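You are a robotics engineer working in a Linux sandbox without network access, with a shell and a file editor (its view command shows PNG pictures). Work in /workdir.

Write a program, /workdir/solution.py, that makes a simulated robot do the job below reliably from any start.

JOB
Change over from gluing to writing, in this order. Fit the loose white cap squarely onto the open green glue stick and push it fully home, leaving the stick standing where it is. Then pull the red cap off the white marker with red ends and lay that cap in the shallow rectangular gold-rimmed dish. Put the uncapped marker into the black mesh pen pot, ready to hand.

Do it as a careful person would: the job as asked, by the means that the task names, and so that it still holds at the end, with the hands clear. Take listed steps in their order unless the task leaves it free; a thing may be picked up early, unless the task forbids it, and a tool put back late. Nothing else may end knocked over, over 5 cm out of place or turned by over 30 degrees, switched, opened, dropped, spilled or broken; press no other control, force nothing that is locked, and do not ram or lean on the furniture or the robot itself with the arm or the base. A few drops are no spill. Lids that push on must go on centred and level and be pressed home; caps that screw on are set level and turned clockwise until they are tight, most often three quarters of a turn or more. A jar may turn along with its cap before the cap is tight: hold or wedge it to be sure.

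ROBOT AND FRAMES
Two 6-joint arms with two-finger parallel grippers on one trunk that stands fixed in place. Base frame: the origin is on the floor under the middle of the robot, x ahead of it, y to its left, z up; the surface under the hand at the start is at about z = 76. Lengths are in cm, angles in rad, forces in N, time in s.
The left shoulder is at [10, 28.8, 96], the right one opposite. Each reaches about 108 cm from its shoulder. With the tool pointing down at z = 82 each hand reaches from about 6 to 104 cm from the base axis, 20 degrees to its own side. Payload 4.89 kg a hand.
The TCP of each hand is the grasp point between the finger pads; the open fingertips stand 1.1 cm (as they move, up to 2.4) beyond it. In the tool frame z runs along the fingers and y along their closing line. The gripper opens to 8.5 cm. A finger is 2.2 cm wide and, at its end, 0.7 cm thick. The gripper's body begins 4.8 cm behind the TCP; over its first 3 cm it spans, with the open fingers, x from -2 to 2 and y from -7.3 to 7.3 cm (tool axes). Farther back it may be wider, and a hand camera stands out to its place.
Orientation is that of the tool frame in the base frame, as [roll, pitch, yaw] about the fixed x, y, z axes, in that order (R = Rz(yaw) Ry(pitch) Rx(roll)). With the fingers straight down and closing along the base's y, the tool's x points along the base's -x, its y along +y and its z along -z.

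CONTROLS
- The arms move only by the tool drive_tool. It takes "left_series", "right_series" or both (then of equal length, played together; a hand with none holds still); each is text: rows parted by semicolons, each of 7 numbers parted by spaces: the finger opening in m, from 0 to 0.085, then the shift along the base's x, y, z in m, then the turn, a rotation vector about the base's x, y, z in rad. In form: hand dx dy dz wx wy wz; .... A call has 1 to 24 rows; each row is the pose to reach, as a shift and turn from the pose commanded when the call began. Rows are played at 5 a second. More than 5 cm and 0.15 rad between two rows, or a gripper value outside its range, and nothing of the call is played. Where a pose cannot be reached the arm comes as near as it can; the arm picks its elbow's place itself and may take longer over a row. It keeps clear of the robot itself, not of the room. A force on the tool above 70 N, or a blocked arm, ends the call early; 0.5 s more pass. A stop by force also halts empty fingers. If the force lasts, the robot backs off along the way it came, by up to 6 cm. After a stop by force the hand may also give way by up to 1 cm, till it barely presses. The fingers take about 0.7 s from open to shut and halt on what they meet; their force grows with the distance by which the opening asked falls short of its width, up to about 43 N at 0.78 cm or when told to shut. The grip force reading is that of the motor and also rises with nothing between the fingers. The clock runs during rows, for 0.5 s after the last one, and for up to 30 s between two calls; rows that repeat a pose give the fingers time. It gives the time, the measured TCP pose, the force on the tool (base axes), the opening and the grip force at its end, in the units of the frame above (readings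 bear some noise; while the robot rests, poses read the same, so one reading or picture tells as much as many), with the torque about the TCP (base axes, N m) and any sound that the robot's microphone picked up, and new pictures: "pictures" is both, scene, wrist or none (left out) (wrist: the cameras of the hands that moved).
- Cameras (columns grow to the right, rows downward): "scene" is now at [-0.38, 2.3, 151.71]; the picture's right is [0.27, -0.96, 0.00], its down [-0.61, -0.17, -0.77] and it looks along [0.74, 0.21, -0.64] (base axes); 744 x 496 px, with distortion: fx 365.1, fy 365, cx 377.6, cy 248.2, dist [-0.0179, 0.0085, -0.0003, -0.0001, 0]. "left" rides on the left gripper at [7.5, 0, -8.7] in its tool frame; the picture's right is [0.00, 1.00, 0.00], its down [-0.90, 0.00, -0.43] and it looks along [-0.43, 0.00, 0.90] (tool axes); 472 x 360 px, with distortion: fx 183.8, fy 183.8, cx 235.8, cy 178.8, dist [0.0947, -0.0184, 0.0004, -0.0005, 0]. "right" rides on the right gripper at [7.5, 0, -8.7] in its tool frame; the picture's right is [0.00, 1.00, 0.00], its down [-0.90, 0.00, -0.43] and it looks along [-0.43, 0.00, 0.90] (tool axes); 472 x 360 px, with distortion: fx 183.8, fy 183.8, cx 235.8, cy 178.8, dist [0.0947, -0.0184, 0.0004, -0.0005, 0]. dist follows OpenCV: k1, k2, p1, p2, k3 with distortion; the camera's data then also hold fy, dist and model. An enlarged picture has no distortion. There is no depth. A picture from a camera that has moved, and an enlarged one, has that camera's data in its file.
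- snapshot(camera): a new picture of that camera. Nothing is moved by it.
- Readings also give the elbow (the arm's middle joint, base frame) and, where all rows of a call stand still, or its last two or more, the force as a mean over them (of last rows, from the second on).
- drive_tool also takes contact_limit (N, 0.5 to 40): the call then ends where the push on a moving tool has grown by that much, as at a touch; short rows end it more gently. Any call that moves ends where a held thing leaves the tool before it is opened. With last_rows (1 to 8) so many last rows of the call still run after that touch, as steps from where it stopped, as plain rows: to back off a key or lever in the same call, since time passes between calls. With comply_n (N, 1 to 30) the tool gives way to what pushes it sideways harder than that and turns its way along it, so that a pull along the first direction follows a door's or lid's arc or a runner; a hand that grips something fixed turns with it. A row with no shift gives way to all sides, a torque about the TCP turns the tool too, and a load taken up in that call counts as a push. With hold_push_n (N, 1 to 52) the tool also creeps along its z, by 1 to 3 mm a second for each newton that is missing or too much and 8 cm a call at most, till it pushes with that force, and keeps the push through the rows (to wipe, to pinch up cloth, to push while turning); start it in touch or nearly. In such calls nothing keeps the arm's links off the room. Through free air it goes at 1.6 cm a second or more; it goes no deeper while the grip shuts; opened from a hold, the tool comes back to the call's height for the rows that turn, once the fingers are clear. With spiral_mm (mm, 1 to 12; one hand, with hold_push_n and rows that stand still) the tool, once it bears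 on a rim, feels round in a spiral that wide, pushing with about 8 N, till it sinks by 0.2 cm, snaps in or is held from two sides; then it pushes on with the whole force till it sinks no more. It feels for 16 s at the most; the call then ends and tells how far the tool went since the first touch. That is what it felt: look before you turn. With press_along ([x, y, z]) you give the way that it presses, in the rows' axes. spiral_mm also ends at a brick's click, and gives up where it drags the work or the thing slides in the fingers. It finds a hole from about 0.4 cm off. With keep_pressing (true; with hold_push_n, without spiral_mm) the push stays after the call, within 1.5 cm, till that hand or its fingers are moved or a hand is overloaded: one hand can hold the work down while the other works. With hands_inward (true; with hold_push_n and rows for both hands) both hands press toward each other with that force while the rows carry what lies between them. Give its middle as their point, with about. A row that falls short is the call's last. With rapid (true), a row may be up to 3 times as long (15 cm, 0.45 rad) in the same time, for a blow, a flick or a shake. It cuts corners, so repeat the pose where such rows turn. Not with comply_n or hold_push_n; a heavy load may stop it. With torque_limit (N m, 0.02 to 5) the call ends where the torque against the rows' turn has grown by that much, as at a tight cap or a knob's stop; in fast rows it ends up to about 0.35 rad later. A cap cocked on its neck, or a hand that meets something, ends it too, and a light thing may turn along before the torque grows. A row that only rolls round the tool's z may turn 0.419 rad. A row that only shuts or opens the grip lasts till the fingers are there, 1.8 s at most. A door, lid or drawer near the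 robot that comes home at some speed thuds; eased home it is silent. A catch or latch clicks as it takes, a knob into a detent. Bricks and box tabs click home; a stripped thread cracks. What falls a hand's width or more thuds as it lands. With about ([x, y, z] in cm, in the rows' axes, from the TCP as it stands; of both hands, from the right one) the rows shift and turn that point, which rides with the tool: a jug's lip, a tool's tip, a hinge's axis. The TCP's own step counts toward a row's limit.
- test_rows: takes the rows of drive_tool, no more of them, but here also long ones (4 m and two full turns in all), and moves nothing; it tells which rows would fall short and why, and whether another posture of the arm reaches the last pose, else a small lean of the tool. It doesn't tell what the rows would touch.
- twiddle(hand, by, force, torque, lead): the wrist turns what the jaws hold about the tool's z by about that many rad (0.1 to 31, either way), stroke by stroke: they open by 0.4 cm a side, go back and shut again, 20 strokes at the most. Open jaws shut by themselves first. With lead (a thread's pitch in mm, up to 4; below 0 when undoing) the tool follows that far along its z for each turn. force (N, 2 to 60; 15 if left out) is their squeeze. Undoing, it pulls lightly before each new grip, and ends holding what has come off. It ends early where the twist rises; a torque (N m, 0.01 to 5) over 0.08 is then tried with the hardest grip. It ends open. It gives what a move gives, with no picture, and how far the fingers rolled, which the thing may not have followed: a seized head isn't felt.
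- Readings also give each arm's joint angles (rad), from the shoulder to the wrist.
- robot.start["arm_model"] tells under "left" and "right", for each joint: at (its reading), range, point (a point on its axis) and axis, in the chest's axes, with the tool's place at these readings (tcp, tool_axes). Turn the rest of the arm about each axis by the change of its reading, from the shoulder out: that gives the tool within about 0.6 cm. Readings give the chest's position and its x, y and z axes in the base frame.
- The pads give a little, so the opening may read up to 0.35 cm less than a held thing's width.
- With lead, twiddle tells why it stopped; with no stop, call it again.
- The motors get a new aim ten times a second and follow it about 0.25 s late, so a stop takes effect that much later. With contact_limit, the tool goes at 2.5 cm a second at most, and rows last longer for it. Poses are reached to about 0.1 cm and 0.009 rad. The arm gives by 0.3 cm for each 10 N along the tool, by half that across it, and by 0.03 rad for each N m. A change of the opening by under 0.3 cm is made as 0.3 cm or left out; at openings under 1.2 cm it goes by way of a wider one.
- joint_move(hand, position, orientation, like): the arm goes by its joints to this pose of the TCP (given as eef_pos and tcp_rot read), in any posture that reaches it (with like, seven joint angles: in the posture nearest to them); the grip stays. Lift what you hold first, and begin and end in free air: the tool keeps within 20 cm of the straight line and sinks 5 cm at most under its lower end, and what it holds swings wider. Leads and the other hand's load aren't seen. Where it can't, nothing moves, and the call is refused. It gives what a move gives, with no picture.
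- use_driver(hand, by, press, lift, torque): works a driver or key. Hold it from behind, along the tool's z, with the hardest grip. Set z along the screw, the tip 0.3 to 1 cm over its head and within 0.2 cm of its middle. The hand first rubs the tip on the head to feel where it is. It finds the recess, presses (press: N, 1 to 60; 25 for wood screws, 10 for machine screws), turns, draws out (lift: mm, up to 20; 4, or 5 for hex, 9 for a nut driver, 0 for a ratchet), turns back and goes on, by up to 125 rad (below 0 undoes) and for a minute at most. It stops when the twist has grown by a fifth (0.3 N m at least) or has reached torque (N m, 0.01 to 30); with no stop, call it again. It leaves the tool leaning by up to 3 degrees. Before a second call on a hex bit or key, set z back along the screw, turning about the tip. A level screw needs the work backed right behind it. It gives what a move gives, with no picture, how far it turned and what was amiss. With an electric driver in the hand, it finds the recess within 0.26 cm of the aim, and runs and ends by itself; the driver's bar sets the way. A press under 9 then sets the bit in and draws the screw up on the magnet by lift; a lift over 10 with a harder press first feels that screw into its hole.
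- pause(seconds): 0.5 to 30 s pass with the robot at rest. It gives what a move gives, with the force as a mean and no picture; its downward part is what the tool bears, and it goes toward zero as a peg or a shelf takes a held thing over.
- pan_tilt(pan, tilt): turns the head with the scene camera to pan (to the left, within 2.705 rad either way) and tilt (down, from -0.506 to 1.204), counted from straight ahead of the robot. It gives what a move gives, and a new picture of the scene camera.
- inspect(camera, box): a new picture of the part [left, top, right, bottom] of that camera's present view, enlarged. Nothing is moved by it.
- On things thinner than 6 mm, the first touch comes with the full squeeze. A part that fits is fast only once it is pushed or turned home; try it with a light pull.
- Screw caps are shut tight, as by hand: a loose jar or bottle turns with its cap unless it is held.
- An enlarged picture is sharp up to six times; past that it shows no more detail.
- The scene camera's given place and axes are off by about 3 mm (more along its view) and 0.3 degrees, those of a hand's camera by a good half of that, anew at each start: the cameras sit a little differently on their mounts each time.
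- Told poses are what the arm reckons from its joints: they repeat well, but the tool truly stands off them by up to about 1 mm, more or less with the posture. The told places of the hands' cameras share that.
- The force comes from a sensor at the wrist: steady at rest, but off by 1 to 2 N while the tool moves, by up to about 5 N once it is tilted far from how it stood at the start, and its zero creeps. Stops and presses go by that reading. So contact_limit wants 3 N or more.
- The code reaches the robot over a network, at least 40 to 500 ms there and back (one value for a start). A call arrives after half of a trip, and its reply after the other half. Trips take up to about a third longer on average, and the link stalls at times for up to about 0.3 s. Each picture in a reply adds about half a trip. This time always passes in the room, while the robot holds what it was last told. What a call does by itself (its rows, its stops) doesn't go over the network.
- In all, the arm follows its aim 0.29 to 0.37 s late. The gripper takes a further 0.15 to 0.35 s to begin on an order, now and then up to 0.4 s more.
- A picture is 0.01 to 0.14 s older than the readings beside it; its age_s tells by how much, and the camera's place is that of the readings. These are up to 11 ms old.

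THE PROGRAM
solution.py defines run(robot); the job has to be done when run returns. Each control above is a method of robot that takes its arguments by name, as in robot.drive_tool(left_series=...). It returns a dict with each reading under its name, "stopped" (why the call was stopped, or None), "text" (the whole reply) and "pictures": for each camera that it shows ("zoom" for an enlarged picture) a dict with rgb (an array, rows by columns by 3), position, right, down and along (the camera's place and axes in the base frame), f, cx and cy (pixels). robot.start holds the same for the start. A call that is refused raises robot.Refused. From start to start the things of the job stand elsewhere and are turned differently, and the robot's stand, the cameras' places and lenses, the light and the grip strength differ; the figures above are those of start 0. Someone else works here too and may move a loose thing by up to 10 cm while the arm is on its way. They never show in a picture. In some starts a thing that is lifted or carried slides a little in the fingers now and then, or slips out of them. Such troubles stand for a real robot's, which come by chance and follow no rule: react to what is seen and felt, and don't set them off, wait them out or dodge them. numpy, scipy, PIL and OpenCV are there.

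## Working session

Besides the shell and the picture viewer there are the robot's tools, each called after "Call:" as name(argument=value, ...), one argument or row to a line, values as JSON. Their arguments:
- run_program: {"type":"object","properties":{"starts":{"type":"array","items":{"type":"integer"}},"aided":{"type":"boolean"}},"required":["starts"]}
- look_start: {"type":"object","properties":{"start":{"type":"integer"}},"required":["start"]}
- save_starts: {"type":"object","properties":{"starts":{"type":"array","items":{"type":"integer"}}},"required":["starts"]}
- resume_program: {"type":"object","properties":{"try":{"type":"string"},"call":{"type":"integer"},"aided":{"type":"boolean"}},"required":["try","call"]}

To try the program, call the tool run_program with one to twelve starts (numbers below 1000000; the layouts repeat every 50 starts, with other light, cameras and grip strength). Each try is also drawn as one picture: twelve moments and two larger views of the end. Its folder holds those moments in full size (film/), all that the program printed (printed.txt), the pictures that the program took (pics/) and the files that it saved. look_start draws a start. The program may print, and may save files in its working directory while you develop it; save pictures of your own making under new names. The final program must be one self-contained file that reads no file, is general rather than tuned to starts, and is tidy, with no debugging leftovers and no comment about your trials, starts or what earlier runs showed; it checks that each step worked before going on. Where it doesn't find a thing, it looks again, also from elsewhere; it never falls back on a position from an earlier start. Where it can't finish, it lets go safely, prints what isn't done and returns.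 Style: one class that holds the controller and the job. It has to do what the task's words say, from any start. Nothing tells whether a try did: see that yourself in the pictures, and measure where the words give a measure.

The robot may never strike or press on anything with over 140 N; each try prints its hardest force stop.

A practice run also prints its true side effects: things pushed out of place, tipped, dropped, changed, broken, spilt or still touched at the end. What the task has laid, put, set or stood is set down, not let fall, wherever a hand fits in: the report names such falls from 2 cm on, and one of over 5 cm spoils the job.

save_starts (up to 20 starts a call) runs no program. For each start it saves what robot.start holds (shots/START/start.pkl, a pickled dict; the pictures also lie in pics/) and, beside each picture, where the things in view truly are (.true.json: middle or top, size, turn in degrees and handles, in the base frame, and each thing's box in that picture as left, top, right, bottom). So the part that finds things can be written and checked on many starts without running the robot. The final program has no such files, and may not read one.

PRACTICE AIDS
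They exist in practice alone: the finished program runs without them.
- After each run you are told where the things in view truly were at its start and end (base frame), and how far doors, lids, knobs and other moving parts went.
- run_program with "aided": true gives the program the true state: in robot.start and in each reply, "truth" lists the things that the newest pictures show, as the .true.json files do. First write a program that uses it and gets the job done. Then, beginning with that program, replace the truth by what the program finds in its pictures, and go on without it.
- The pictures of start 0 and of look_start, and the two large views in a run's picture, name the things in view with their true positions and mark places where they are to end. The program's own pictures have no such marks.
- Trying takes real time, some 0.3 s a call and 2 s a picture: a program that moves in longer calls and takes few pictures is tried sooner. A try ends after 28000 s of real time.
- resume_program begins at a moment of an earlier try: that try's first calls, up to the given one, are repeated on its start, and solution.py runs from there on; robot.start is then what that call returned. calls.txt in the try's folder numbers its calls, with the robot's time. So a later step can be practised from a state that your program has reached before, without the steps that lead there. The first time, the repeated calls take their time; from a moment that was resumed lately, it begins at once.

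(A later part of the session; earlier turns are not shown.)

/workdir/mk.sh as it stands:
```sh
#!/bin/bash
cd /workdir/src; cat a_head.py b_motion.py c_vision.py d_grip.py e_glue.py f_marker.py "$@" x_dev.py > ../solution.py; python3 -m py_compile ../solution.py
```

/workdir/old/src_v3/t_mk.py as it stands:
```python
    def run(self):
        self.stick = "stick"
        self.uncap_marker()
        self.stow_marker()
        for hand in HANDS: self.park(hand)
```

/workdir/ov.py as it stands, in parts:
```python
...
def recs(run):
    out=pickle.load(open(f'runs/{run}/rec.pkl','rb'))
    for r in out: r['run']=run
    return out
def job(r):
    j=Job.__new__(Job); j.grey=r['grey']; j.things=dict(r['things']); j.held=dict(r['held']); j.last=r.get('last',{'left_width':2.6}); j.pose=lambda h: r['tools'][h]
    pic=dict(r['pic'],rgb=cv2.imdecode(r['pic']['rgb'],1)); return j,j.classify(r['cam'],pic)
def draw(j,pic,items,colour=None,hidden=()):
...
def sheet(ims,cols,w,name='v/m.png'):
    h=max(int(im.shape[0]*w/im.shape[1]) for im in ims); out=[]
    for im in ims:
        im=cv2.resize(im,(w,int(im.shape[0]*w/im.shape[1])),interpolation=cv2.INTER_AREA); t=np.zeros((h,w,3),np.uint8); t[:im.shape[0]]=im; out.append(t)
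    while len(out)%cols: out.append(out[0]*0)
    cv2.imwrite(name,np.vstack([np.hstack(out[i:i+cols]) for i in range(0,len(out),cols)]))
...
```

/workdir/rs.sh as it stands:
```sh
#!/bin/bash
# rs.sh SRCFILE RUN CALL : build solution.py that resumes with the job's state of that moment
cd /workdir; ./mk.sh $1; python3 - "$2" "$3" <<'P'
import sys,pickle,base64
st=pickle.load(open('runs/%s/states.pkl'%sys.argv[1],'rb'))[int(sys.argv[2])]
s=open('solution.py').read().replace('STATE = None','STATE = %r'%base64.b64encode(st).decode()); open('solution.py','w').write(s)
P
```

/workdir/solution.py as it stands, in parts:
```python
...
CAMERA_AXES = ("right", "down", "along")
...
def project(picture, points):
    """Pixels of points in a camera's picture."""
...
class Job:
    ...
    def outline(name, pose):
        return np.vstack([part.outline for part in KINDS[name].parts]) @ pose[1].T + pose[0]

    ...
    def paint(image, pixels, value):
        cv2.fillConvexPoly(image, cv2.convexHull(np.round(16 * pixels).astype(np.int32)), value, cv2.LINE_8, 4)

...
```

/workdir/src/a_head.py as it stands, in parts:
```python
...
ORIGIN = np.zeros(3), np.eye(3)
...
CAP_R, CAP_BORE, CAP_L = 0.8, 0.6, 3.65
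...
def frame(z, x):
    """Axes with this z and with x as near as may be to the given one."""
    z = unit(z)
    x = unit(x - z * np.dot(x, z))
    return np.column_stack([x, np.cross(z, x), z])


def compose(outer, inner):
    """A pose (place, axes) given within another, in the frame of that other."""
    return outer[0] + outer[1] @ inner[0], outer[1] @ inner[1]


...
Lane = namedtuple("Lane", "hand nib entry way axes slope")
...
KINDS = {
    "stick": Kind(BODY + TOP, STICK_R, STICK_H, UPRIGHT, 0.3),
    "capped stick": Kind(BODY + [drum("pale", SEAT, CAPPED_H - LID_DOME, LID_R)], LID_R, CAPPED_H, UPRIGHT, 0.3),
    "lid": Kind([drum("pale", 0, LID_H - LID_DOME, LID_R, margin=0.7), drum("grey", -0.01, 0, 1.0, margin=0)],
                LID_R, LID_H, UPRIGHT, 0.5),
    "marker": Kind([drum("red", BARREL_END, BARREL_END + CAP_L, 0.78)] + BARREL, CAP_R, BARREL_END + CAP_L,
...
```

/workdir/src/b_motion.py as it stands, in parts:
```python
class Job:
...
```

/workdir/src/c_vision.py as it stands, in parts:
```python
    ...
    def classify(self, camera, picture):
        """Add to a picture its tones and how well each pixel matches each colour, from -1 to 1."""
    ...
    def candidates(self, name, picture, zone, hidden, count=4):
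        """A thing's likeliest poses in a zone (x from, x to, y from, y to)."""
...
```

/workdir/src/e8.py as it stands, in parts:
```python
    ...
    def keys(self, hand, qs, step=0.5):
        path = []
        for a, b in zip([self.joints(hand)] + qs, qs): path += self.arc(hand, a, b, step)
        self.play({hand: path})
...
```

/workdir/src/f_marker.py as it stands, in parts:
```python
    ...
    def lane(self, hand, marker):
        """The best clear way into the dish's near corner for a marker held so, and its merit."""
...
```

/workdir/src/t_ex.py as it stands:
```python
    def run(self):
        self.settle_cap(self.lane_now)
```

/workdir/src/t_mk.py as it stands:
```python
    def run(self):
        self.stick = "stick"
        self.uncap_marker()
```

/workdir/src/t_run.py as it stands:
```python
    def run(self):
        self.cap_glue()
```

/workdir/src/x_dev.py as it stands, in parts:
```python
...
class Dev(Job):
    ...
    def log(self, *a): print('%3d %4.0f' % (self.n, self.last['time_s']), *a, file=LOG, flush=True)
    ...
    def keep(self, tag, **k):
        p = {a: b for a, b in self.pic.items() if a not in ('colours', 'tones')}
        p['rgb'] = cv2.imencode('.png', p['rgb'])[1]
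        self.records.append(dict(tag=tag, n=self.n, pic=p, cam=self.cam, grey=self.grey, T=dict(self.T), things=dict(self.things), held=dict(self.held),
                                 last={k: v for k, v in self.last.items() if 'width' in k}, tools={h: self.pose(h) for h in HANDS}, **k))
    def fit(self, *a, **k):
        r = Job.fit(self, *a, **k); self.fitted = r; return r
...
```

```bash
cd /workdir && cat src/f_marker.py; cat src/x_dev.py; cat t_mk.py t_run.py t_ex.py 2>/dev/null; ls src
```

```text
    # ---- the marker, from hand to hand ----

    def clash(self, one, two):
        """Whether two hands with these poses would be in each other's way."""
        hands = [self.hand_spheres(None, *pose, 3.4) for pose in (one, two)]
        return self.apart(*(spheres[spheres[:, 3] > 1.5] for spheres in hands)) < 1.1

    def marker_grips(self, name, taker, grip):
        """Grips from above on the lying marker, best those that leave this grip free for the taker."""
        spots = np.arange(5, KINDS[name].length - 1 if name == "marker" else BARREL_END - 1, 0.5)
        for spot, lean, side in itertools.product(spots, (0, -0.35, -0.7, 0.35, 0.7), (1, -1)):
            pose = self.rod_grip(self.things[name], spot, lean, side, MARKER_R - 0.1)
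            cost = 0.08 * abs(spot - 6.5) + max(-lean, 4 * lean) + 0.5 * (side < 0)
            yield OTHER[taker], pose, cost + 6 * self.clash(pose, compose(self.things[name], grip))
            yield taker, pose, cost + 6

    def meeting(self, tail_hand, visits):
        """A level pose for the marker in free air, where each hand reaches these poses in the marker's frame."""
        for z, x, y, angle in itertools.product((93, 99, 105), (56, 62, 50), (-6, 0, -12), (0.8, 1.1, 0.5)):
            marker = np.array([x, y * INWARD[tail_hand], z]), frame(heading(angle * INWARD[tail_hand]), Z)
            angles = [[self.solve(hand, *compose(marker, visit), 0.3) for visit in visits[hand]] for hand in HANDS]
            if all(q is not None and abs(q[5]) < 2.98 for q in angles[0] + angles[1]):
                arms = [np.vstack([self.arm_spheres(hand, q, 3.4) for q in qs]) for hand, qs in zip(HANDS, angles)]
                if (self.clearance(np.vstack(arms), floor=TABLE + 3) > 3
                        and self.apart(*(arm[arm[:, 3] > 1.5] for arm in arms)) > 0.8):
                    return marker
        raise Trouble("there is no place for the hands to meet")

    def hand_over(self, giver, tail_hand, grip, *later):
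        """Pass the marker to the other hand, which takes this grip; the giver is to reach the later ones."""
        taker, name = OTHER[giver], self.held[giver][0]
        away = compose(grip, (-6 * Z, np.eye(3)))
        self.check_hold(giver)
        marker = self.meeting(tail_hand, {giver: [inverse(self.held[giver][1]), *later], taker: [grip, away]})
        self.log('meeting', marker[0], marker[1][:, 2])
        self.travel(giver, *self.tool_for(giver, marker))
        if self.check_hold(giver) > 0.5:
            self.move(giver, *self.tool_for(giver, marker))
        self.opening[taker] = 3.4
        self.travel(taker, *compose(self.in_hand(giver), away))
        for _ in range(3):
            self.move(taker, *compose(self.in_hand(giver), grip), step=1.5)
            self.take(taker, name, self.in_hand(giver))
            self.check_hold(taker, hidden=self.finger_outlines(giver))
            if np.linalg.norm(self.held[taker][1][0] - inverse(grip)[0]) < (0.2 if taker == tail_hand else 0.7):
                break
            self.held[giver] = name, compose(inverse(self.pose(giver)), self.in_hand(taker))
            self.release(taker, 3.4)
        else:
            raise Trouble("the %s hand gets no good hold of the marker" % taker)
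        self.release(giver, 3.4)

    @staticmethod
    def tail_grip(bite, dip):
        """Grip on the marker's last bite cm, in its own frame, with the fingers dip steeper than it."""
        R = turn(-dip * Y)
        return bite * Z - R @ [0.6, 0, FINGERTIP], R

    def take_by_tail(self, name, hand, grip):
        """Bring the lying marker into this hand, by way of the other one; gives that one's grip on the cap."""
        for _ in range(3):
            giver = self.pick(name, lambda: self.marker_grips(name, hand, grip), 3.4)
            marker = self.held[giver][1]
            if giver != hand and not self.clash(inverse(marker), grip):
                cap_grip = self.rod_grip(ORIGIN, 11.5, 0, np.sign(marker[1][0, 2]), CAP_R)
                self.hand_over(giver, hand, grip, cap_grip)
                return cap_grip
            self.set_down(giver, frame(X, Z))
        raise Trouble("the marker cannot be brought into the %s hand" % hand)

    def gap(self, holder):
        """How far the cap in one hand is drawn off the marker in the other."""
        (tail, axes), (mouth, _) = self.in_hand(holder), self.in_hand(OTHER[holder])
        return (mouth - tail) @ axes[:, 2] - BARREL_END

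    def pull_cap(self, holder, cap_grip):
        """Pull the cap off with the free hand, and leave it hanging on the marker's nose."""
        puller = OTHER[holder]
        self.check_hold(holder, hidden=self.finger_outlines(puller))
        marker = self.in_hand(holder)
        way = marker[1][:, 2]
        self.move(puller, *compose(marker, cap_grip), step=2.0)
        self.take(puller, "cap", compose(marker, (BARREL_END * Z, np.eye(3))))
        self.held[holder] = "bare marker", self.held[holder][1]
        self.dev_gap(holder, 'before')
        self.heard = ""
        self.shift(puller, 0.9 * way, step=0.3)
        if "pop" not in self.heard:
            raise Trouble("the cap did not come off")
        for _ in range(4):
            if abs(GAP - self.gap(holder)) < 0.025:
                break
            self.shift(puller, (GAP - self.gap(holder)) * way)
        self.dev_gap(holder, 'after')
        self.release(puller, 3.6)
        self.shift(puller, 5 * Z)
        self.park(puller)

    # ---- the dish ----

    def reach(self, lane, depth, height, aside=0.0, level=False):
        """Joint angles that bring the nib this far past the dish's rim or as near as may be, and that depth."""
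        R = turn(level * lane.slope * np.cross(lane.way, Z)) @ lane.axes
        start = at_height(lane.entry + aside * INWARD[lane.hand] * np.cross(Z, lane.way), height) - R @ lane.nib
        near, far, trial, found = depth - 15, depth, depth, None
        while far - near > 0.02:
            q = self.solve(lane.hand, start + trial * lane.way, R, 0.06)
            near, far, found = (near, trial, found) if q is None else (trial, far, q)
            trial = (near + far) / 2
        if found is None:
            raise Trouble("the dish is out of reach")
        return found, near

    @staticmethod
    def stripping_height(lane, depth):
        """The nib's height at which the marker clears the dish's rim and its cap does not."""
        return DISH_RIM + 0.88 - depth * np.tan(lane.slope)

    def lane(self, hand, marker):
        """The best clear way into the dish's near corner for a marker held so, and its merit."""
        centre, axes = self.things["dish"]
        entry = centre + axes[:, :2] @ (np.sign([-axes[0, 0], -INWARD[hand] * axes[1, 1]]) * (DISH_HALF - [0, 2.2]))
        bearing, way, best = self.outward(hand, entry), marker[1][:, 2], (None, -np.inf)
        for slope in np.radians(np.arange(8, 23)):
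            z = heading(bearing, slope + np.arcsin(way[0]))
            R = turn(-0.15 * INWARD[hand] * z) @ frame(z, Z)
            lane = Lane(hand, marker[0] + MARKER_L * way, entry, heading(bearing), R, slope)
            height = self.stripping_height(lane, 0)
            depth = self.reach(lane, DEEP, height)[1]
            merit = min(depth, DEEP - 0.3) - max(0.26 - slope, 6 * (slope - 0.26))
            if depth > 0.3 and merit > best[1]:
                places = [(depth, self.stripping_height(lane, depth)), (-1, height), *((-1, 83.5, v) for v in VIEWS)]
                spheres = np.vstack([self.arm_spheres(hand, self.reach(lane, *place)[0], 1.4) for place in places])
                if self.clearance(spheres[spheres[:, 3] > 1.5], ["dish", "marker", "cap"], CLUTTER) > 0.6:
                    best = lane, merit
        return best

    def choose_hold(self):
        """The hand and the grip on the marker's tail that reach into the dish best."""
        offers = [(self.lane(hand, inverse(self.tail_grip(bite, dip)))[1] + 0.2 * (bite - dip), hand, bite, dip)
                  for hand in HANDS for bite in (0.6, 1.2, 1.8) for dip in (0.35, 0.45, 0.55)]
        merit, hand, bite, dip = max(offers)
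        self.log('hold', max(offers))
        if not np.isfinite(merit):
            raise Trouble("the dish is out of reach")
        return hand, self.tail_grip(bite, dip)

    def glide(self, lane, *places, step=0.5):
        """Lead the nib through these places (depth, height, aside) of a lane."""
        angles = [self.joints(lane.hand)] + [self.reach(lane, *place)[0] for place in places]
        self.play({lane.hand: [pose for a, b in zip(angles, angles[1:]) for pose in self.arc(lane.hand, a, b, step)]})

    def inset(self, point):
        """How far a point is inside of the dish's outer edge, seen from above."""
        centre, axes = self.things["dish"]
        beyond = np.abs((point - centre) @ axes[:, :2]) - DISH_HALF + DISH_CORNER
        return DISH_CORNER - np.linalg.norm(np.maximum(beyond, 0)) - min(beyond.max(), 0)

    def best_lane(self, hand):
        lane, _ = self.lane(hand, self.held[hand][1])
        if lane is None:
            raise Trouble("the dish is out of reach")
        self.lane_now = lane
        return lane

    def approach_dish(self, hand):
        """Carry the marker, level so that the cap stays on, to a place from which the camera sees the dish."""
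        lane = self.best_lane(hand)
        for height in range(84, 102, 2):
            q = self.reach(lane, -2, height, 2, level=True)[0]
            if self.clearance(self.arm_spheres(hand, q), floor=CLUTTER) > 2:
                break
        self.log('hover', height)
        self.travel(hand, *self.chain(hand, q)[:2], step=3.0, swivel=0.1)
        self.check_hold(hand)
        self.confirm("dish", hand)
        return self.best_lane(hand)

    def strip_cap(self, lane, lower):
        """Rest the cap in the dish and draw the nose out of it."""
        depth = self.reach(lane, DEEP, self.stripping_height(lane, 0))[1]
        self.log('lane', np.degrees(lane.slope), depth, lane.entry, lane.nib)
        self.glide(lane, (depth, 84), (depth, 80.5), step=1.0)
        self.dev_state(lane, 'over')
        self.glide(lane, *[(at, self.stripping_height(lane, at) - lower) for at in (depth, -1)], (-1.5, 81))
        self.dev_state(lane, 'stripped')

    def see_cap(self, lane):
        """The cap's pose in or at the dish, from two pictures; None where it is not seen there."""
        pictures, spot = [], lane.entry + 2.5 * lane.way
        for aside in VIEWS:
            self.glide(lane, (-1, 83.5, aside), step=1.5)
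            picture = self.look(lane.hand, spot + 6 * RING)
            marker = self.outline("marker", self.in_hand(lane.hand))
            self.paint(picture["colours"]["red"], project(picture, marker), 0)
            pictures.append(picture)
        zone = np.add.outer(spot[:2], [-7, 7]).ravel()
        fits = [self.fit("cap", compose(pose, end), pictures, (X, Y, Z), (Z, pose[1][:, 1]))
                for pose in self.candidates("cap", pictures[0], zone, (), 2)
                for end in (ORIGIN, (CAP_L * Z, frame(-Z, X)))]
        fits = [fit for fit in fits if fit[1] > KINDS["cap"].least_match]
        if fits:
            best = max(fits, key=lambda fit: fit[2]); self.keep('cap', items=[('cap', best[0])])
            self.log('cap q %.2f s %.0f' % best[1:], best[0][1][:, 2], self.err('cap', best[0]))
        return max(fits, key=lambda fit: fit[2])[0] if fits else None

    def nudge_cap(self, lane, lip, way, higher):
        """Put the nib on the lower lip of the leaning cap's mouth and walk that over the rim."""
        ahead, across, low = heading(azimuth(way)), INWARD[lane.hand] * np.cross(Z, lane.way), DISH_RIM + 0.3
        drop = max(0.0, lip[2] - low)
        end = at_height(lip + (1.8 * drop + 1.3) * ahead, low)
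        points = np.array([lip - 0.9 * way, lip, at_height(lip + 1.8 * drop * ahead, low), end]) - lane.entry
        places = [(point @ lane.way, DISH_RIM + point[2] + higher, point @ across) for point in points]
        depth, _, aside = places[-1]
        depth = self.reach(lane, *places[-1])[1]
        self.glide(lane, (places[0][0], 82, places[0][2]), places[0], step=1.0)
        self.dev_state(lane, 'before')
        self.glide(lane, *places[1:], step=0.25)
        self.dev_state(lane, 'pushed')
        self.glide(lane, (depth, low + 0.35, aside), (places[0][0] - 0.3, low + 0.9, places[0][2]), (-1.5, 82))
        self.dev_state(lane, 'after')

    def settle_cap(self, lane):
        for higher in (0, -0.15, 0.15, -0.3, 0):
            cap = self.see_cap(lane)
            if cap is None:
                return
            way = cap[1][:, 2]
            lip = cap[0] - (CAP_BORE - 0.12) * frame(way, Z)[:, 0]
            self.log('lip', lip, self.inset(lip))
            if lip[2] < DISH_RIM - 0.2 or self.inset(lip) > 1.2:
                return
            self.nudge_cap(lane, lip, way, higher)

    def lay_cap(self, hand):
        lane = self.approach_dish(hand)
        self.strip_cap(lane, 0)
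        self.settle_cap(lane)

    def uncap_marker(self):
        self.survey(self.stick, "pot", "dish", "marker")
        for name in (self.stick, "pot", "dish"):
            self.look_closely(name)
        hand, grip = self.choose_hold()
        self.pull_cap(hand, self.take_by_tail("marker", hand, grip))
        self.lay_cap(hand)

    # ---- the pen pot ----

    def pot_offers(self, hand):
        """Tool poses that stand the held marker in the pot, clear of its rim."""
        floor, down = self.things["pot"][0] + POT_FLOOR * Z, np.sign(self.held[hand][1][1][2, 2])
        for slope, way, spin in itertools.product((0.15, 0.32, 0.5), RING[::2], RING[::2]):
            up = unit(Z + slope * way)
            marker = floor - 4.5 * slope * way + (down > 0) * MARKER_L * up, frame(-down * up, spin)
            pose = self.tool_for(hand, marker)
            if self.solve(hand, *pose, 0.25) is not None:
                spheres = self.hand_spheres(hand, *pose, 3.0)
                x, y, z = (spheres[:, :3] - self.things["pot"][0]).T
                gap = np.min(np.hypot(np.hypot(x, y) - POT_R, np.maximum(z - POT_H, 0)) - spheres[:, 3])
                if gap > 0.5:
                    yield hand, pose, max(0, 1.5 - gap) + slope

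    def stow_marker(self):
        (hand,) = self.held
        if not any(self.room_for(hand, pose, 3.0, ["pot"]) for _, pose, _ in self.pot_offers(hand)):
            self.hand_over(hand, hand, self.rod_grip(ORIGIN, 7.7, -0.9, -1, 0.6))
            self.shift(hand, -6 * self.pose(hand)[1][:, 2])
            self.park(hand)
            hand = OTHER[hand]
        for _ in range(4):
            _, (p, R) = self.best_pose(self.pot_offers(hand), 3.0, ["pot"])
            self.travel(hand, p + HOVER * Z, R)
            if max(self.check_hold(hand), self.confirm("pot", hand)) < 0.6:
                break
        _, (p, R) = self.best_pose(self.pot_offers(hand), 3.0, ["pot"])
        self.travel(hand, p + HOVER * Z, R)
        height = self.feel_down(hand, p, R, 1.5, 0.8)
        self.log('pot floor %.2f' % height, R[:, 2])
        if height > 1.5:
            raise Trouble("the marker met something on the way into the pot")
        self.release(hand, 3.0)
        self.shift(hand, HOVER * Z, step=2.0)
        self.look_closely("pot")

# ---- dev ----
import pickle, time
NAMES = {'stick': 'glue stick', 'capped stick': 'glue stick', 'lid': 'glue stick cap', 'marker': 'red marker', 'bare marker': 'red marker',
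         'cap': 'red marker cap', 'pot': 'pen pot', 'dish': 'gold-rimmed dish'}
MID = {'stick': 4.15, 'capped stick': 4.15, 'lid': 1.35, 'marker': 6.1, 'bare marker': 6.1, 'cap': 1.85, 'pot': 4.9, 'dish': -0.9}
np.set_printoptions(precision=2, suppress=True, linewidth=170)
PASSIVE = False
STATE = None
LOG = open('log.txt', 'w')
class Dev(Job):
    records = []; n = 0; T = {}; quality = 0
    def log(self, *a): print('%3d %4.0f' % (self.n, self.last['time_s']), *a, file=LOG, flush=True)
    def call(self, name, **k):
        self.states[self.n] = self.dump()
        r = Job.call(self, name, **k); self.n += 1
        if r.get('truth'): self.T = {t['name']: t for t in r['truth']}
        h = [l for l in r['text'].split('\n') if 'heard' in l]
        if r.get('stopped') or h: self.log('   ', (r.get('stopped') or '')[:90], *h)
        return r
    states = {}
    def dump(self):
        slim = lambda p: dict(p, rgb=p['rgb'].shape)
        d = {a: b for a, b in self.__dict__.items() if a not in ('robot', 'last', 'pic', 'T')}
        d['head'] = slim(d['head']); d['mounts'] = {h: slim(m) for h, m in d['mounts'].items()}
        if 'lane_now' in d: d['lane_now'] = tuple(d['lane_now'])
        return pickle.dumps(d)
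    def err(self, name, pose):
        t = self.T.get(NAMES[name])
        if t is None: return 'notruth'
        return '%s tilt %s' % (pose[0] + MID[name] * pose[1][:, 2] - t['centre'], t['tilt'])
    def look(self, camera, points=None):
        p = Job.look(self, camera, points); self.pic = p; self.cam = camera
        return p
    def keep(self, tag, **k):
        p = {a: b for a, b in self.pic.items() if a not in ('colours', 'tones')}
        p['rgb'] = cv2.imencode('.png', p['rgb'])[1]
        self.records.append(dict(tag=tag, n=self.n, pic=p, cam=self.cam, grey=self.grey, T=dict(self.T), things=dict(self.things), held=dict(self.held),
                                 last={k: v for k, v in self.last.items() if 'width' in k}, tools={h: self.pose(h) for h in HANDS}, **k))
    def fit(self, *a, **k):
        r = Job.fit(self, *a, **k); self.fitted = r; return r
    def measure(self, name, camera, pose):
        ok = Job.measure(self, name, camera, pose)
        self.log('measure', name, camera, 'q %.2f s %.0f' % self.fitted[1:], 'z', self.fitted[0][1][:, 2], '' if ok else 'REJECT', self.err(name, self.fitted[0]))
        self.keep('measure', name=name, pose=pose)
        return ok
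    def take(self, hand, name, pose):
        try: Job.take(self, hand, name, pose)
        finally: self.log('take', hand, name, 'w', self.last[hand + '_width'], 'F', self.last[hand + '_grasp_force'], self.err(name, self.in_hand(hand)) if hand in self.held else '')
    def check_hold(self, hand, *a, **k):
        name, before = self.held[hand][0], self.in_hand(hand)
        d = Job.check_hold(self, hand, *a, **k); p, R = self.held[hand][1]
        self.log('hold', hand, name, 'moved %.2f q %.2f s %.0f' % (d, *self.fitted[1:]), p, 'ang %.1f' % np.degrees(np.arctan2(R[0, 2], R[2, 2])), 'err', self.err(name, self.in_hand(hand)))
        self.keep('hold', hand=hand, name=name, before=before, items=[(name, self.in_hand(hand))], hidden=k.get('hidden', a[1] if len(a) > 1 else ()))
        if PASSIVE and 'marker' in name: self.held[hand] = name, compose(inverse(self.pose(hand)), before); return 0.0
        return d
    def dev_aim(self, hand, lid, stick, a, b):
        self.keep('aim', items=[('lid', lid), ('stick', stick)]); self.log('aim %.2f %.2f' % (a, b), 'lid', self.err('lid', lid), 'stick', self.err('stick', stick), 'off', stick[0] - lid[0])
    def dev_gap(self, holder, tag):
        a = OTHER[holder]; cap, mk = self.in_hand(a), self.in_hand(holder)
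        pic = self.look(a, np.vstack([self.outline('cap', cap), self.outline('cap', (cap[0] - 3 * cap[1][:, 2], cap[1]))]))
        self.keep('gap', items=[('cap', cap), ('bare marker', mk)], holder=holder, told=self.gap(holder))
        t = self.T; d = np.array(t['red marker cap']['centre']) - t['red marker']['centre'] if 'red marker cap' in t and 'red marker' in t else np.zeros(3)
        self.log('gap', tag, 'told %.2f' % self.gap(holder), 'true %.2f' % (np.linalg.norm(d) - 5.3), 'w', self.last[a + '_width'], self.last[holder + '_width'])
    def dev_state(self, lane, tag, picture=False):
        h = lane.hand; p, R = self.pose(h); nib = p + R @ lane.nib
        if picture:
            self.look(h, np.vstack([at_height(lane.entry, 78) + 2 * X + 4 * RING, nib + 2 * RING])); self.keep('state', what=tag, lane=tuple(lane), items=[('bare marker', self.in_hand(h))])
        d = self.T.get('gold-rimmed dish'); c = self.T.get('red marker cap'); m = self.T.get('red marker')
        f = lambda v: '(%.1f %.1f %.2f)' % (v[0] - d['centre'][0] + 5.6, (v[1] - d['centre'][1]) * INWARD[h] + 7.9, v[2])
        self.log(tag, 'nib', f(nib), 'cap', c and '%s %s %s' % (f(c['centre']), c['tilt'], c['yaw']), 'mk', m and m['tilt'], self.err('bare marker', self.in_hand(h)) if picture else '')
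    def dev_offset(self, attempt): return np.zeros(3)
def run(robot):
    if STATE:
        import base64
        j = Dev.__new__(Dev); j.__dict__.update(pickle.loads(base64.b64decode(STATE))); j.robot = robot; j.last = robot.start
        for p in [j.head, *j.mounts.values()]: p['rgb'] = np.zeros(p['rgb'], np.uint8)
        if hasattr(j, 'lane_now'): j.lane_now = Lane(*j.lane_now)
    else: j = Dev(robot)
    try: j.run()
    except Exception as e:
        import traceback; j.log(traceback.format_exc()); print("EXC", e)
    finally:
        pickle.dump(j.records, open('rec.pkl', 'wb')); j.states[j.n] = j.dump(); pickle.dump(j.states, open('states.pkl', 'wb')); j.log('cpu %.0f' % time.process_time())
a_head.py
b_motion.py
c_vision.py
d_grip.py
d_rod.py
e6.py
e7.py
e8.py
e8b.py
e9.py
e_glue.py
f_marker.py
t_ex.py
t_mk.py
t_run.py
t_tip.py
x_dev.py
z_resume.py
```

```bash
cd /workdir && ls runs | tail -20; ls runs/033*; cat runs/033*/log.txt | cut -c1-220; ls runs/033*/pics | tail; cat src/t_ex.py src/t_mk.py src/t_run.py; cat ov.py
```

```text
024_start9
025_start3
025_start9
026_start5
027_start0
027_start17
028_start0
028_start17
028_start19
029_start12
029_start19
029_start2
029_start33
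030_start19
030_start33
031_start19
032_start19
032_start2
032_start33
033_start19
calls.txt
film
film.png
log.txt
pics
printed.txt
rec.pkl
solution.py
states.pkl
 66  123 cap q 0.77 s 255 [ 0.86 -0.24 -0.45] [-0.02 -0.16  0.12] tilt 116
 66  123 lip [120.39   6.35  78.62] -0.0011866386226575543
 67  128 before nib (-0.6 2.1 79.07) cap (2.0 2.6 78.10) 116 -143.0 mk 101 
 68  132 pushed nib (1.8 2.7 78.28) cap (3.0 2.8 77.40) 90 -103.0 mk 101 
 69  137 after nib (-1.1 1.8 82.01) cap (3.0 2.8 77.40) 90 -103.0 mk 101 
 73  141 cpu 4
081_zoom.json
081_zoom.png
083_zoom.json
083_zoom.png
090_zoom.json
090_zoom.png
092_zoom.json
092_zoom.png
    def run(self):
        self.settle_cap(self.lane_now)
    def run(self):
        self.stick = "stick"
        self.uncap_marker()
    def run(self):
        self.cap_glue()
import sys,pickle,cv2,numpy as np
def load():
    g={}; exec(''.join(open('src/'+f).read() for f in ('a_head.py','b_motion.py','c_vision.py','d_grip.py','e_glue.py','f_marker.py')),g); return g
G=load(); globals().update({k:v for k,v in G.items() if not k.startswith('__')})
NAMES = {'stick': 'glue stick', 'capped stick': 'glue stick', 'lid': 'glue stick cap', 'marker': 'red marker', 'bare marker': 'red marker','cap': 'red marker cap', 'pot': 'pen pot', 'dish': 'gold-rimmed dish'}
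MID = {'stick': 4.15, 'capped stick': 4.15, 'lid': 1.35, 'marker': 6.1, 'bare marker': 6.1, 'cap': 1.85, 'pot': 4.9, 'dish': -0.9}
np.set_printoptions(precision=2,suppress=True,linewidth=170)
def recs(run):
    out=pickle.load(open(f'runs/{run}/rec.pkl','rb'))
    for r in out: r['run']=run
    return out
def job(r):
    j=Job.__new__(Job); j.grey=r['grey']; j.things=dict(r['things']); j.held=dict(r['held']); j.last=r.get('last',{'left_width':2.6}); j.pose=lambda h: r['tools'][h]
    pic=dict(r['pic'],rgb=cv2.imdecode(r['pic']['rgb'],1)); return j,j.classify(r['cam'],pic)
def draw(j,pic,items,colour=None,hidden=()):
    im=(255*(pic['rgb'][...,::-1]/255.)**0.7).astype(np.uint8).copy()
    for name,pose in items:
        if name in('dish','pot'):
            h=cv2.convexHull(np.round(16*project(pic,j.outline(name,pose))).astype(np.int32)); cv2.polylines(im,[h],True,(0,255,0),1,cv2.LINE_AA,4)
        else:
            for u in project(pic,j.edges(name,pose,pic,hidden)[0]@pose[1].T+pose[0]): cv2.circle(im,tuple(int(v) for v in np.round(16*u)),14,(0,0,255) if 'mark' not in name and name!='cap' else (0,255,0),-1,cv2.LINE_AA,4)
    if colour:
        c=np.clip(pic['colours'][colour]*127+128,0,255).astype(np.uint8); im=np.hstack([im,np.dstack([c]*3)])
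    return im
def err(r,name,pose):
    t=r['T'].get(NAMES[name]); return None if t is None else pose[0]+MID[name]*pose[1][:,2]-t['centre']
def sheet(ims,cols,w,name='v/m.png'):
    h=max(int(im.shape[0]*w/im.shape[1]) for im in ims); out=[]
    for im in ims:
        im=cv2.resize(im,(w,int(im.shape[0]*w/im.shape[1])),interpolation=cv2.INTER_AREA); t=np.zeros((h,w,3),np.uint8); t[:im.shape[0]]=im; out.append(t)
    while len(out)%cols: out.append(out[0]*0)
    cv2.imwrite(name,np.vstack([np.hstack(out[i:i+cols]) for i in range(0,len(out),cols)]))
def label(im,s): cv2.putText(im,s,(5,22),0,0.7,(0,255,255),2); return im
if __name__=='__main__':
    ims=[]; mask=sys.argv[1][-1]=='m'
    for a in sys.argv[3:]:
        run,ns=a.split(':')
        for r in recs(run):
            if str(r['n']) in ns.split(','):
                j,pic=job(r)
                if r['tag']=='measure':
                    n=r['name']; j.look=lambda *a: pic; j.measure(n,r['cam'],r['pose']); pose,q,sh=j.fitted
                    ims.append(label(draw(j,pic,[(n,pose)],KINDS[n].parts[0].colour if mask else None,j.others(n,r['cam'])),'%s %d %s %.2f %.2f'%(run[:3]+run[9:],r['n'],n,q,sh))); print(run,r['n'],n,err(r,n,pose))
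                else: ims.append(label(draw(j,pic,r.get('items',[])),'%s %d'%(run,r['n'])))
    sheet(ims,int(sys.argv[1].strip('m')),int(sys.argv[2]))
```

```bash
cd /workdir && python3 -c "
import cv2,numpy as np
a=[cv2.imread('runs/033_start19/pics/%s_zoom.png'%n) for n in ('081','083','090','092')]
print([x.shape for x in a])
h=min(x.shape[0] for x in a);w=min(x.shape[1] for x in a)
a=[cv2.resize(x,(560,420)) for x in a]
cv2.imwrite('v/m.png',np.vstack([np.hstack(a[:2]),np.hstack(a[2:])]))
"; cat runs/033_start19/pics/090_zoom.json | head -c 600; cat t24.py
```

```text
[(357, 472, 3), (357, 472, 3), (357, 472, 3), (357, 472, 3)]
{"position": [104.04, 15.64, 97.25], "right": [-0.3693, -0.9206, -0.1268], "down": [-0.7492, 0.3757, -0.5455], "along": [0.5499, -0.1064, -0.8284], "f": 816.7, "cx": 83.3, "cy": 386.7, "age_s": 0.021}from ov import *
import time
def seecap(j,pics,lane):
    start=at_height(lane.entry+2.2*lane.way,77.9)
    found=[]
    for angle in (-0.8,0,0.8,1.6):
        R=frame(heading(azimuth(lane.way)+angle,0.3),Z)
        pose=(start-CAP_L/2*R[:,2],R)
        found.append(j.fit('cap',pose,pics,(X,Y,Z),(Z,R[:,1])))
    return found
ims=[]
for run in sys.argv[1:]:
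    V=[r for r in recs(run) if r['tag']=='state' and r.get('what','view')=='view'][-2:]
    pics=[]
    for r in V:
        j,pic=job(r); lane=Lane(*r['lane']); 
        j.paint(pic['colours']['red'],project(pic,np.vstack([p.margin for p in BARREL+[drum('red',9,12.2,0.6)]])@r['items'][0][1][1].T+r['items'][0][1][0]),0); pics.append(pic)
    t=time.time(); F=seecap(j,pics,lane)
    for pose,q,e in F: 
        T=V[0]['T'].get('red marker cap'); print(run,'%.2f %.0f'%(q,e),'az %.0f tilt %.0f'%(np.degrees(azimuth(pose[1][:,2])),np.degrees(np.arccos(pose[1][2,2]))),err(V[0],'cap',pose),T and T['tilt'])
    pose=max(F,key=lambda f:f[2])[0]; print(time.time()-t)
    ims+=[draw(j,p,[('cap',pose)]) for p in pics]
sheet(ims,4,400)
```

View /workdir/v/m.png

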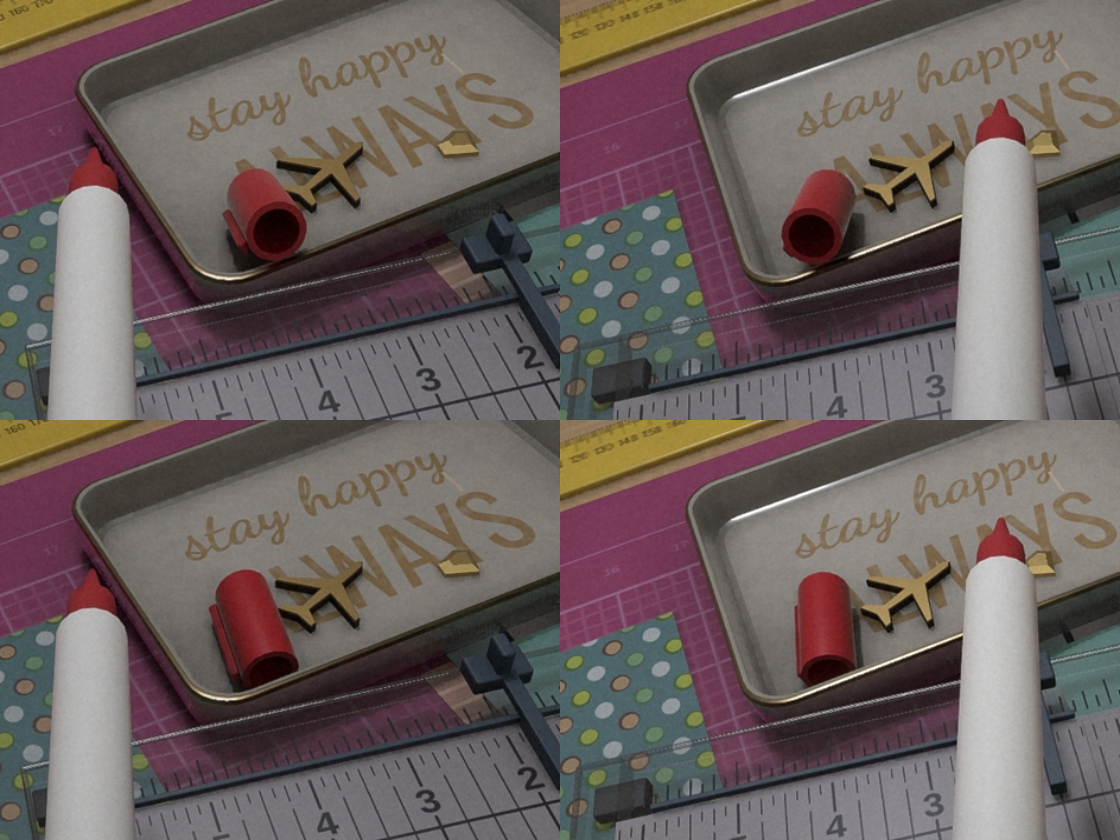

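```bash
cd /workdir && cat > t25.py <<'E'
from ov import *
import json
st=pickle.load(open('runs/033_start19/states.pkl','rb'))
j=Job.__new__(Job); j.__dict__.update(pickle.loads(st[max(st)])); lane=Lane(*j.lane_now)
def load(n):
    d=json.load(open('runs/033_start19/pics/%s_zoom.json'%n)); d={k:np.array(v) if isinstance(v,list) else v for k,v in d.items()}
    d['rgb']=cv2.imread('runs/033_start19/pics/%s_zoom.png'%n)[...,::-1].copy(); return j.classify(lane.hand,d)
pics=[load('090'),load('092')]
spot=lane.entry+2.5*lane.way
zone = np.add.outer(spot[:2], [-7, 7]).ravel()
C=j.candidates('cap',pics[0],zone,(),3)
ims=[]
for pose in C:
    print('cand',pose[0],pose[1][:,2])
    for end in (ORIGIN, (CAP_L * Z, frame(-Z, X))):
        f=j.fit("cap", compose(pose, end), pics, (X, Y, Z), (Z, pose[1][:, 1])); print('  ',f[0][0],f[0][1][:,2],f[1:])
    ims+=[draw(j,p,[('cap',f[0])],'red') for p in pics]
sheet(ims,2,800)
E
python3 t25.py
```

```text
cand [122.01   6.28  76.8 ] [ 0.97 -0.26 -0.  ]
   [121.23   6.32  77.54] [ 0.98 -0.22 -0.03] (np.float32(0.68655753), np.float64(184.64616805699615))
   [124.81   5.48  77.3 ] [-0.96  0.24  0.14] (np.float32(0.7762814), np.float64(92.66391941402682))
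cand [130.34   8.53  76.8 ] [-0.97  0.26 -0.  ]
   [136.76   7.19  69.47] [-0.81  0.01  0.59] (np.float32(-0.39588678), np.float64(4.089080953622712))
   [134.1    7.29  71.39] [ 0.81 -0.04 -0.59] (np.float32(-0.43822828), np.float64(-10.182519759890294))
```

View /workdir/v/m.png

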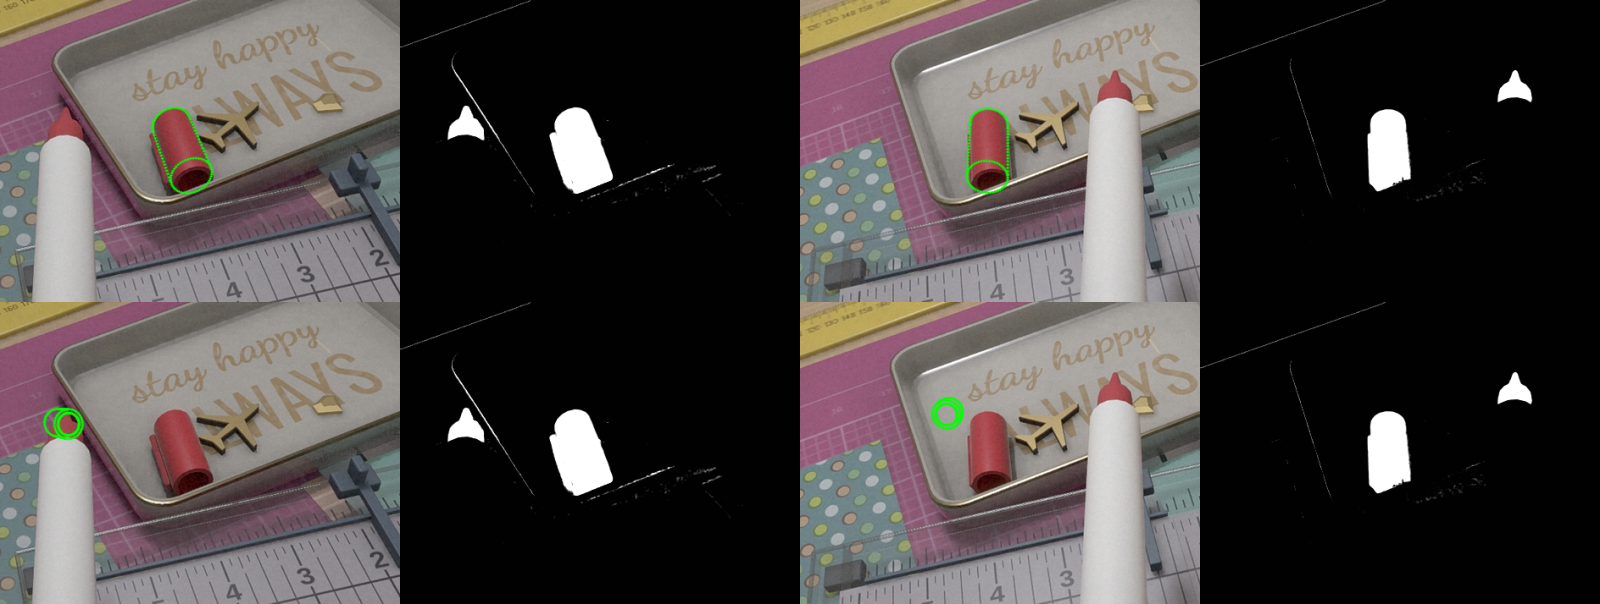

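```bash
cd /workdir && diff <(sed -n '/def see_cap/,/def lay_cap/p' runs/033_start19/solution.py) <(sed -n '/def see_cap/,/def lay_cap/p' src/f_marker.py); tail -12 runs/033_start19/calls.txt | cut -c1-200; cat >> t25.py <<'E'
print('exact')
h=lane.hand; m=j.mounts[h]; pics2=[]
for p in pics:
    Rc=np.column_stack([p[a] for a in CAMERA_AXES]); Rm=np.column_stack([m[a] for a in CAMERA_AXES]); R=Rc@Rm.T; t=p['position']-R@m['position']
    p=dict(p,position=p['position']+R@j.mount_error[h])
    j.paint(p['colours']['red'],project(p,j.outline('marker',compose((t,R),j.held[h][1]))),0); pics2.append(p)
print(j.mount_error)
ims=[]
for pose in j.candidates('cap',pics2[0],zone,(),2):
    print('cand',pose[0],pose[1][:,2])
    for end in (ORIGIN, (CAP_L * Z, frame(-Z, X))):
        f=j.fit("cap", compose(pose, end), pics2, (X, Y, Z), (Z, pose[1][:, 1])); print('  ',f[0][0],f[0][1][:,2],f[1:])
    ims+=[draw(j,p,[('cap',f[0])],'red') for p in pics2]
sheet(ims,2,800)
E
python3 t25.py
```

```text
62 118.4 s drive_tool
63 120.6 s drive_tool
64 120.7 s inspect
65 123.3 s drive_tool
66 123.3 s inspect
67 127.9 s drive_tool
68 132.3 s drive_tool
69 136.8 s drive_tool
70 138.8 s drive_tool
71 138.8 s inspect
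72 141.4 s drive_tool
73 141.5 s inspect
cand [122.01   6.28  76.8 ] [ 0.97 -0.26 -0.  ]
   [121.23   6.32  77.54] [ 0.98 -0.22 -0.03] (np.float32(0.68655753), np.float64(184.64616805699615))
   [124.81   5.48  77.3 ] [-0.96  0.24  0.14] (np.float32(0.7762814), np.float64(92.66391941402682))
cand [130.34   8.53  76.8 ] [-0.97  0.26 -0.  ]
   [136.76   7.19  69.47] [-0.81  0.01  0.59] (np.float32(-0.39588678), np.float64(4.089080953622712))
   [134.1    7.29  71.39] [ 0.81 -0.04 -0.59] (np.float32(-0.43822828), np.float64(-10.182519759890294))
exact
{'left': array([0.11, 0.24, 0.2 ]), 'right': array([0.  , 0.06, 0.11])}
cand [122.01   5.48  76.8 ] [ 0.97 -0.26 -0.  ]
   [121.33   6.02  77.51] [ 0.98 -0.22 -0.03] (np.float32(0.6779032), np.float64(184.19244043417228))
   [124.93   5.19  77.26] [-0.96  0.24  0.15] (np.float32(0.77666795), np.float64(92.68175932430663))
```

```bash
cd /workdir && diff <(sed 's/^STATE = .*//' runs/033_start19/solution.py) <(cat src/{a_head,b_motion,c_vision,d_grip,e_glue,f_marker,t_ex,x_dev}.py | sed 's/^STATE = .*//'); cat runs/033_start19/printed.txt; python3 - <<'E'
import pickle
for r in pickle.load(open('/workdir/runs/033_start19/rec.pkl','rb')): print(r['tag'],r['n'],list(r['pic'].keys()))
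E
```

```text
cap 66 ['position', 'right', 'down', 'along', 'f', 'cx', 'cy', 'age_s', 'rgb']
```

```bash
cd /workdir && python3 - <<'E'
s=open('src/f_marker.py').read()
s=s.replace('''        fits = [fit for fit in fits if fit[1] > KINDS["cap"].least_match]
''','''        self.log('fits', *['q %.2f s %.0f' % fit[1:] for fit in fits]); self.keep_pair(pictures, lane)
        fits = [fit for fit in fits if fit[1] > KINDS["cap"].least_match]
''')
open('src/f_marker.py','w').write(s)
s=open('src/x_dev.py').read()
s=s.replace('''    def fit(self, *a, **k):''','''    def keep_pair(self, pictures, lane):
        for p in pictures: self.pic = p; self.keep('pair', lane=tuple(lane), red=np.int8(100 * p['colours']['red']))
    def fit(self, *a, **k):''')
open('src/x_dev.py','w').write(s)
E
./rs.sh t_ex.py 033_start19 69
```

```text
(no output)
```

Call:
resume_program(
  try="033_start19",
  call=69,
  aided=true,
)

```text
start 19: the program ran to its end; ended at 142 s after 4 calls; force stops 0; side effects: red marker is still touched; picture: runs/034_start19/film.png
truly, at the start (base frame, cm): glue stick middle [59.9, 12.8, 80.1], turned -42.0 degrees; red marker middle [70.1, 9.1, 76.8], turned 0.0 degrees; gold-rimmed dish middle [125.8, 0.7, 77.1], turned -90.0 degrees; pen pot middle [75.6, -39.8, 80.9], turned 80.0 degrees; glue stick cap middle [72.0, 27.0, 77.3], turned -90.0 degrees; red marker cap middle [70.2, 14.4, 76.8], turned 0.0 degrees
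truly, at the end (base frame, cm): glue stick middle [59.9, 12.8, 80.1], turned -42.0 degrees; red marker middle [112.0, 3.4, 84.7], turned -141.0 degrees; gold-rimmed dish middle [125.8, 0.7, 77.1], turned -90.0 degrees; pen pot middle [75.6, -39.8, 80.9], turned 80.0 degrees; paper trimmer middle [101.8, 6.3, 77.4], turned -102.0 degrees; trimmer rail middle [99.3, 0.8, 77.8], turned to -0.0 degrees (shut 0.0, open 100.0); black offcut middle [105.6, -3.1, 76.6], its own corners [[100.7, -0.3, 76.4], [104.5, -8.6, 76.3], [110.5, -5.9, 76.5], [106.7, 2.4, 76.5]], 100% lying open; swing-out ruler middle [105.0, 16.4, 77.2], turned to 0.0 degrees (shut 0.0, open 90.0); width stop middle [117.3, 1.4, 78.0], slid to 0.0 (shut 0.0, open 9.0); camper card middle [114.6, -3.3, 76.6], its own corners [[109.8, 0.8, 76.5], [109.3, -6.8, 76.7], [119.5, -7.4, 76.5], [120.0, 0.1, 76.4]], 100% lying open; card with little trees middle [115.4, -2.8, 76.5], its own corners [[110.3, 1.1, 76.4], [110.2, -6.5, 76.6], [120.4, -6.7, 76.3], [120.5, 0.9, 76.3]], 100% lying open; open glitter star middle [112.5, 18.1, 76.5], turned -50.0 degrees; clear charm box middle [96.5, -7.9, 77.6], turned -102.0 degrees; pink craft mat middle [107.0, 23.1, 76.1], turned -90.0 degrees; red marker cap middle [123.2, 5.8, 77.4], turned -103.0 degrees; gold aeroplane middle [124.1, 2.8, 76.8], turned -68.0 degrees
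truly, parts that move: swing-out ruler turns from 0 (shut) to 90 (open) degrees: 0 at the start, 0 to 0 on the way, 0 at the end; trimmer rail turns from 0 (shut) to 100 (open) degrees: -0 at the start, -0 to -0 on the way, -0 at the end; width stop slides from 0 (shut) to 90 (open) mm: 0 at the start, 0 to 0 on the way, 0 at the end
```

```bash
cd /workdir && cat runs/034_start19/log.txt; python3 - <<'E'
from ov import *
R=recs('034_start19'); ims=[]
for r in R:
    if r['tag']=='pair':
        j,p=job(r); ims.append(np.hstack([p['rgb'][...,::-1],np.dstack([np.uint8(r['red']+128.)]*3)])); print({k:v for k,v in r['pic'].items() if k!='rgb'})
sheet(ims,1,900)
E
```

```text
 73  141 fits q 0.69 s 178 q 0.78 s 92 q -0.90 s -11 q -0.92 s 18
 73  141 cap q 0.69 s 178 [ 0.97 -0.22 -0.04] [-0.09 -0.17  0.1 ] tilt 90
 73  141 lip [121.29   6.05  77.1 ] 0.9056185042069274
 73  141 cpu 3
{'position': array([104.23,  15.35,  97.17]), 'right': array([-0.37, -0.92, -0.13]), 'down': array([-0.75,  0.38, -0.55]), 'along': array([ 0.55, -0.11, -0.83]), 'f': 816.7, 'cx': 83.3, 'cy': 386.7, 'age_s': 0.021}
{'position': array([101.26,   5.75,  97.19]), 'right': array([-0.37, -0.92, -0.13]), 'down': array([-0.75,  0.38, -0.55]), 'along': array([ 0.55, -0.11, -0.83]), 'f': 803.7, 'cx': 377.6, 'cy': 338.8, 'age_s': 0.035}
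```

View /workdir/v/m.png

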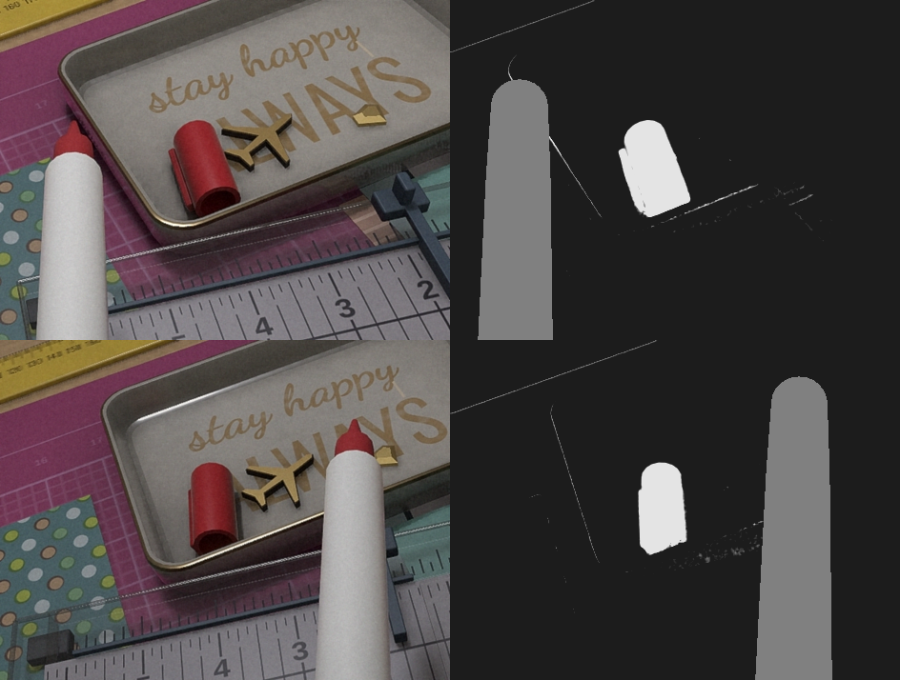

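```bash
cd /workdir && head -3 runs/033_start19/calls.txt; ./rs.sh t_ex.py 033_start19 62
```

```text
1 3.9 s drive_tool
2 7.7 s drive_tool
3 8.8 s pan_tilt
```

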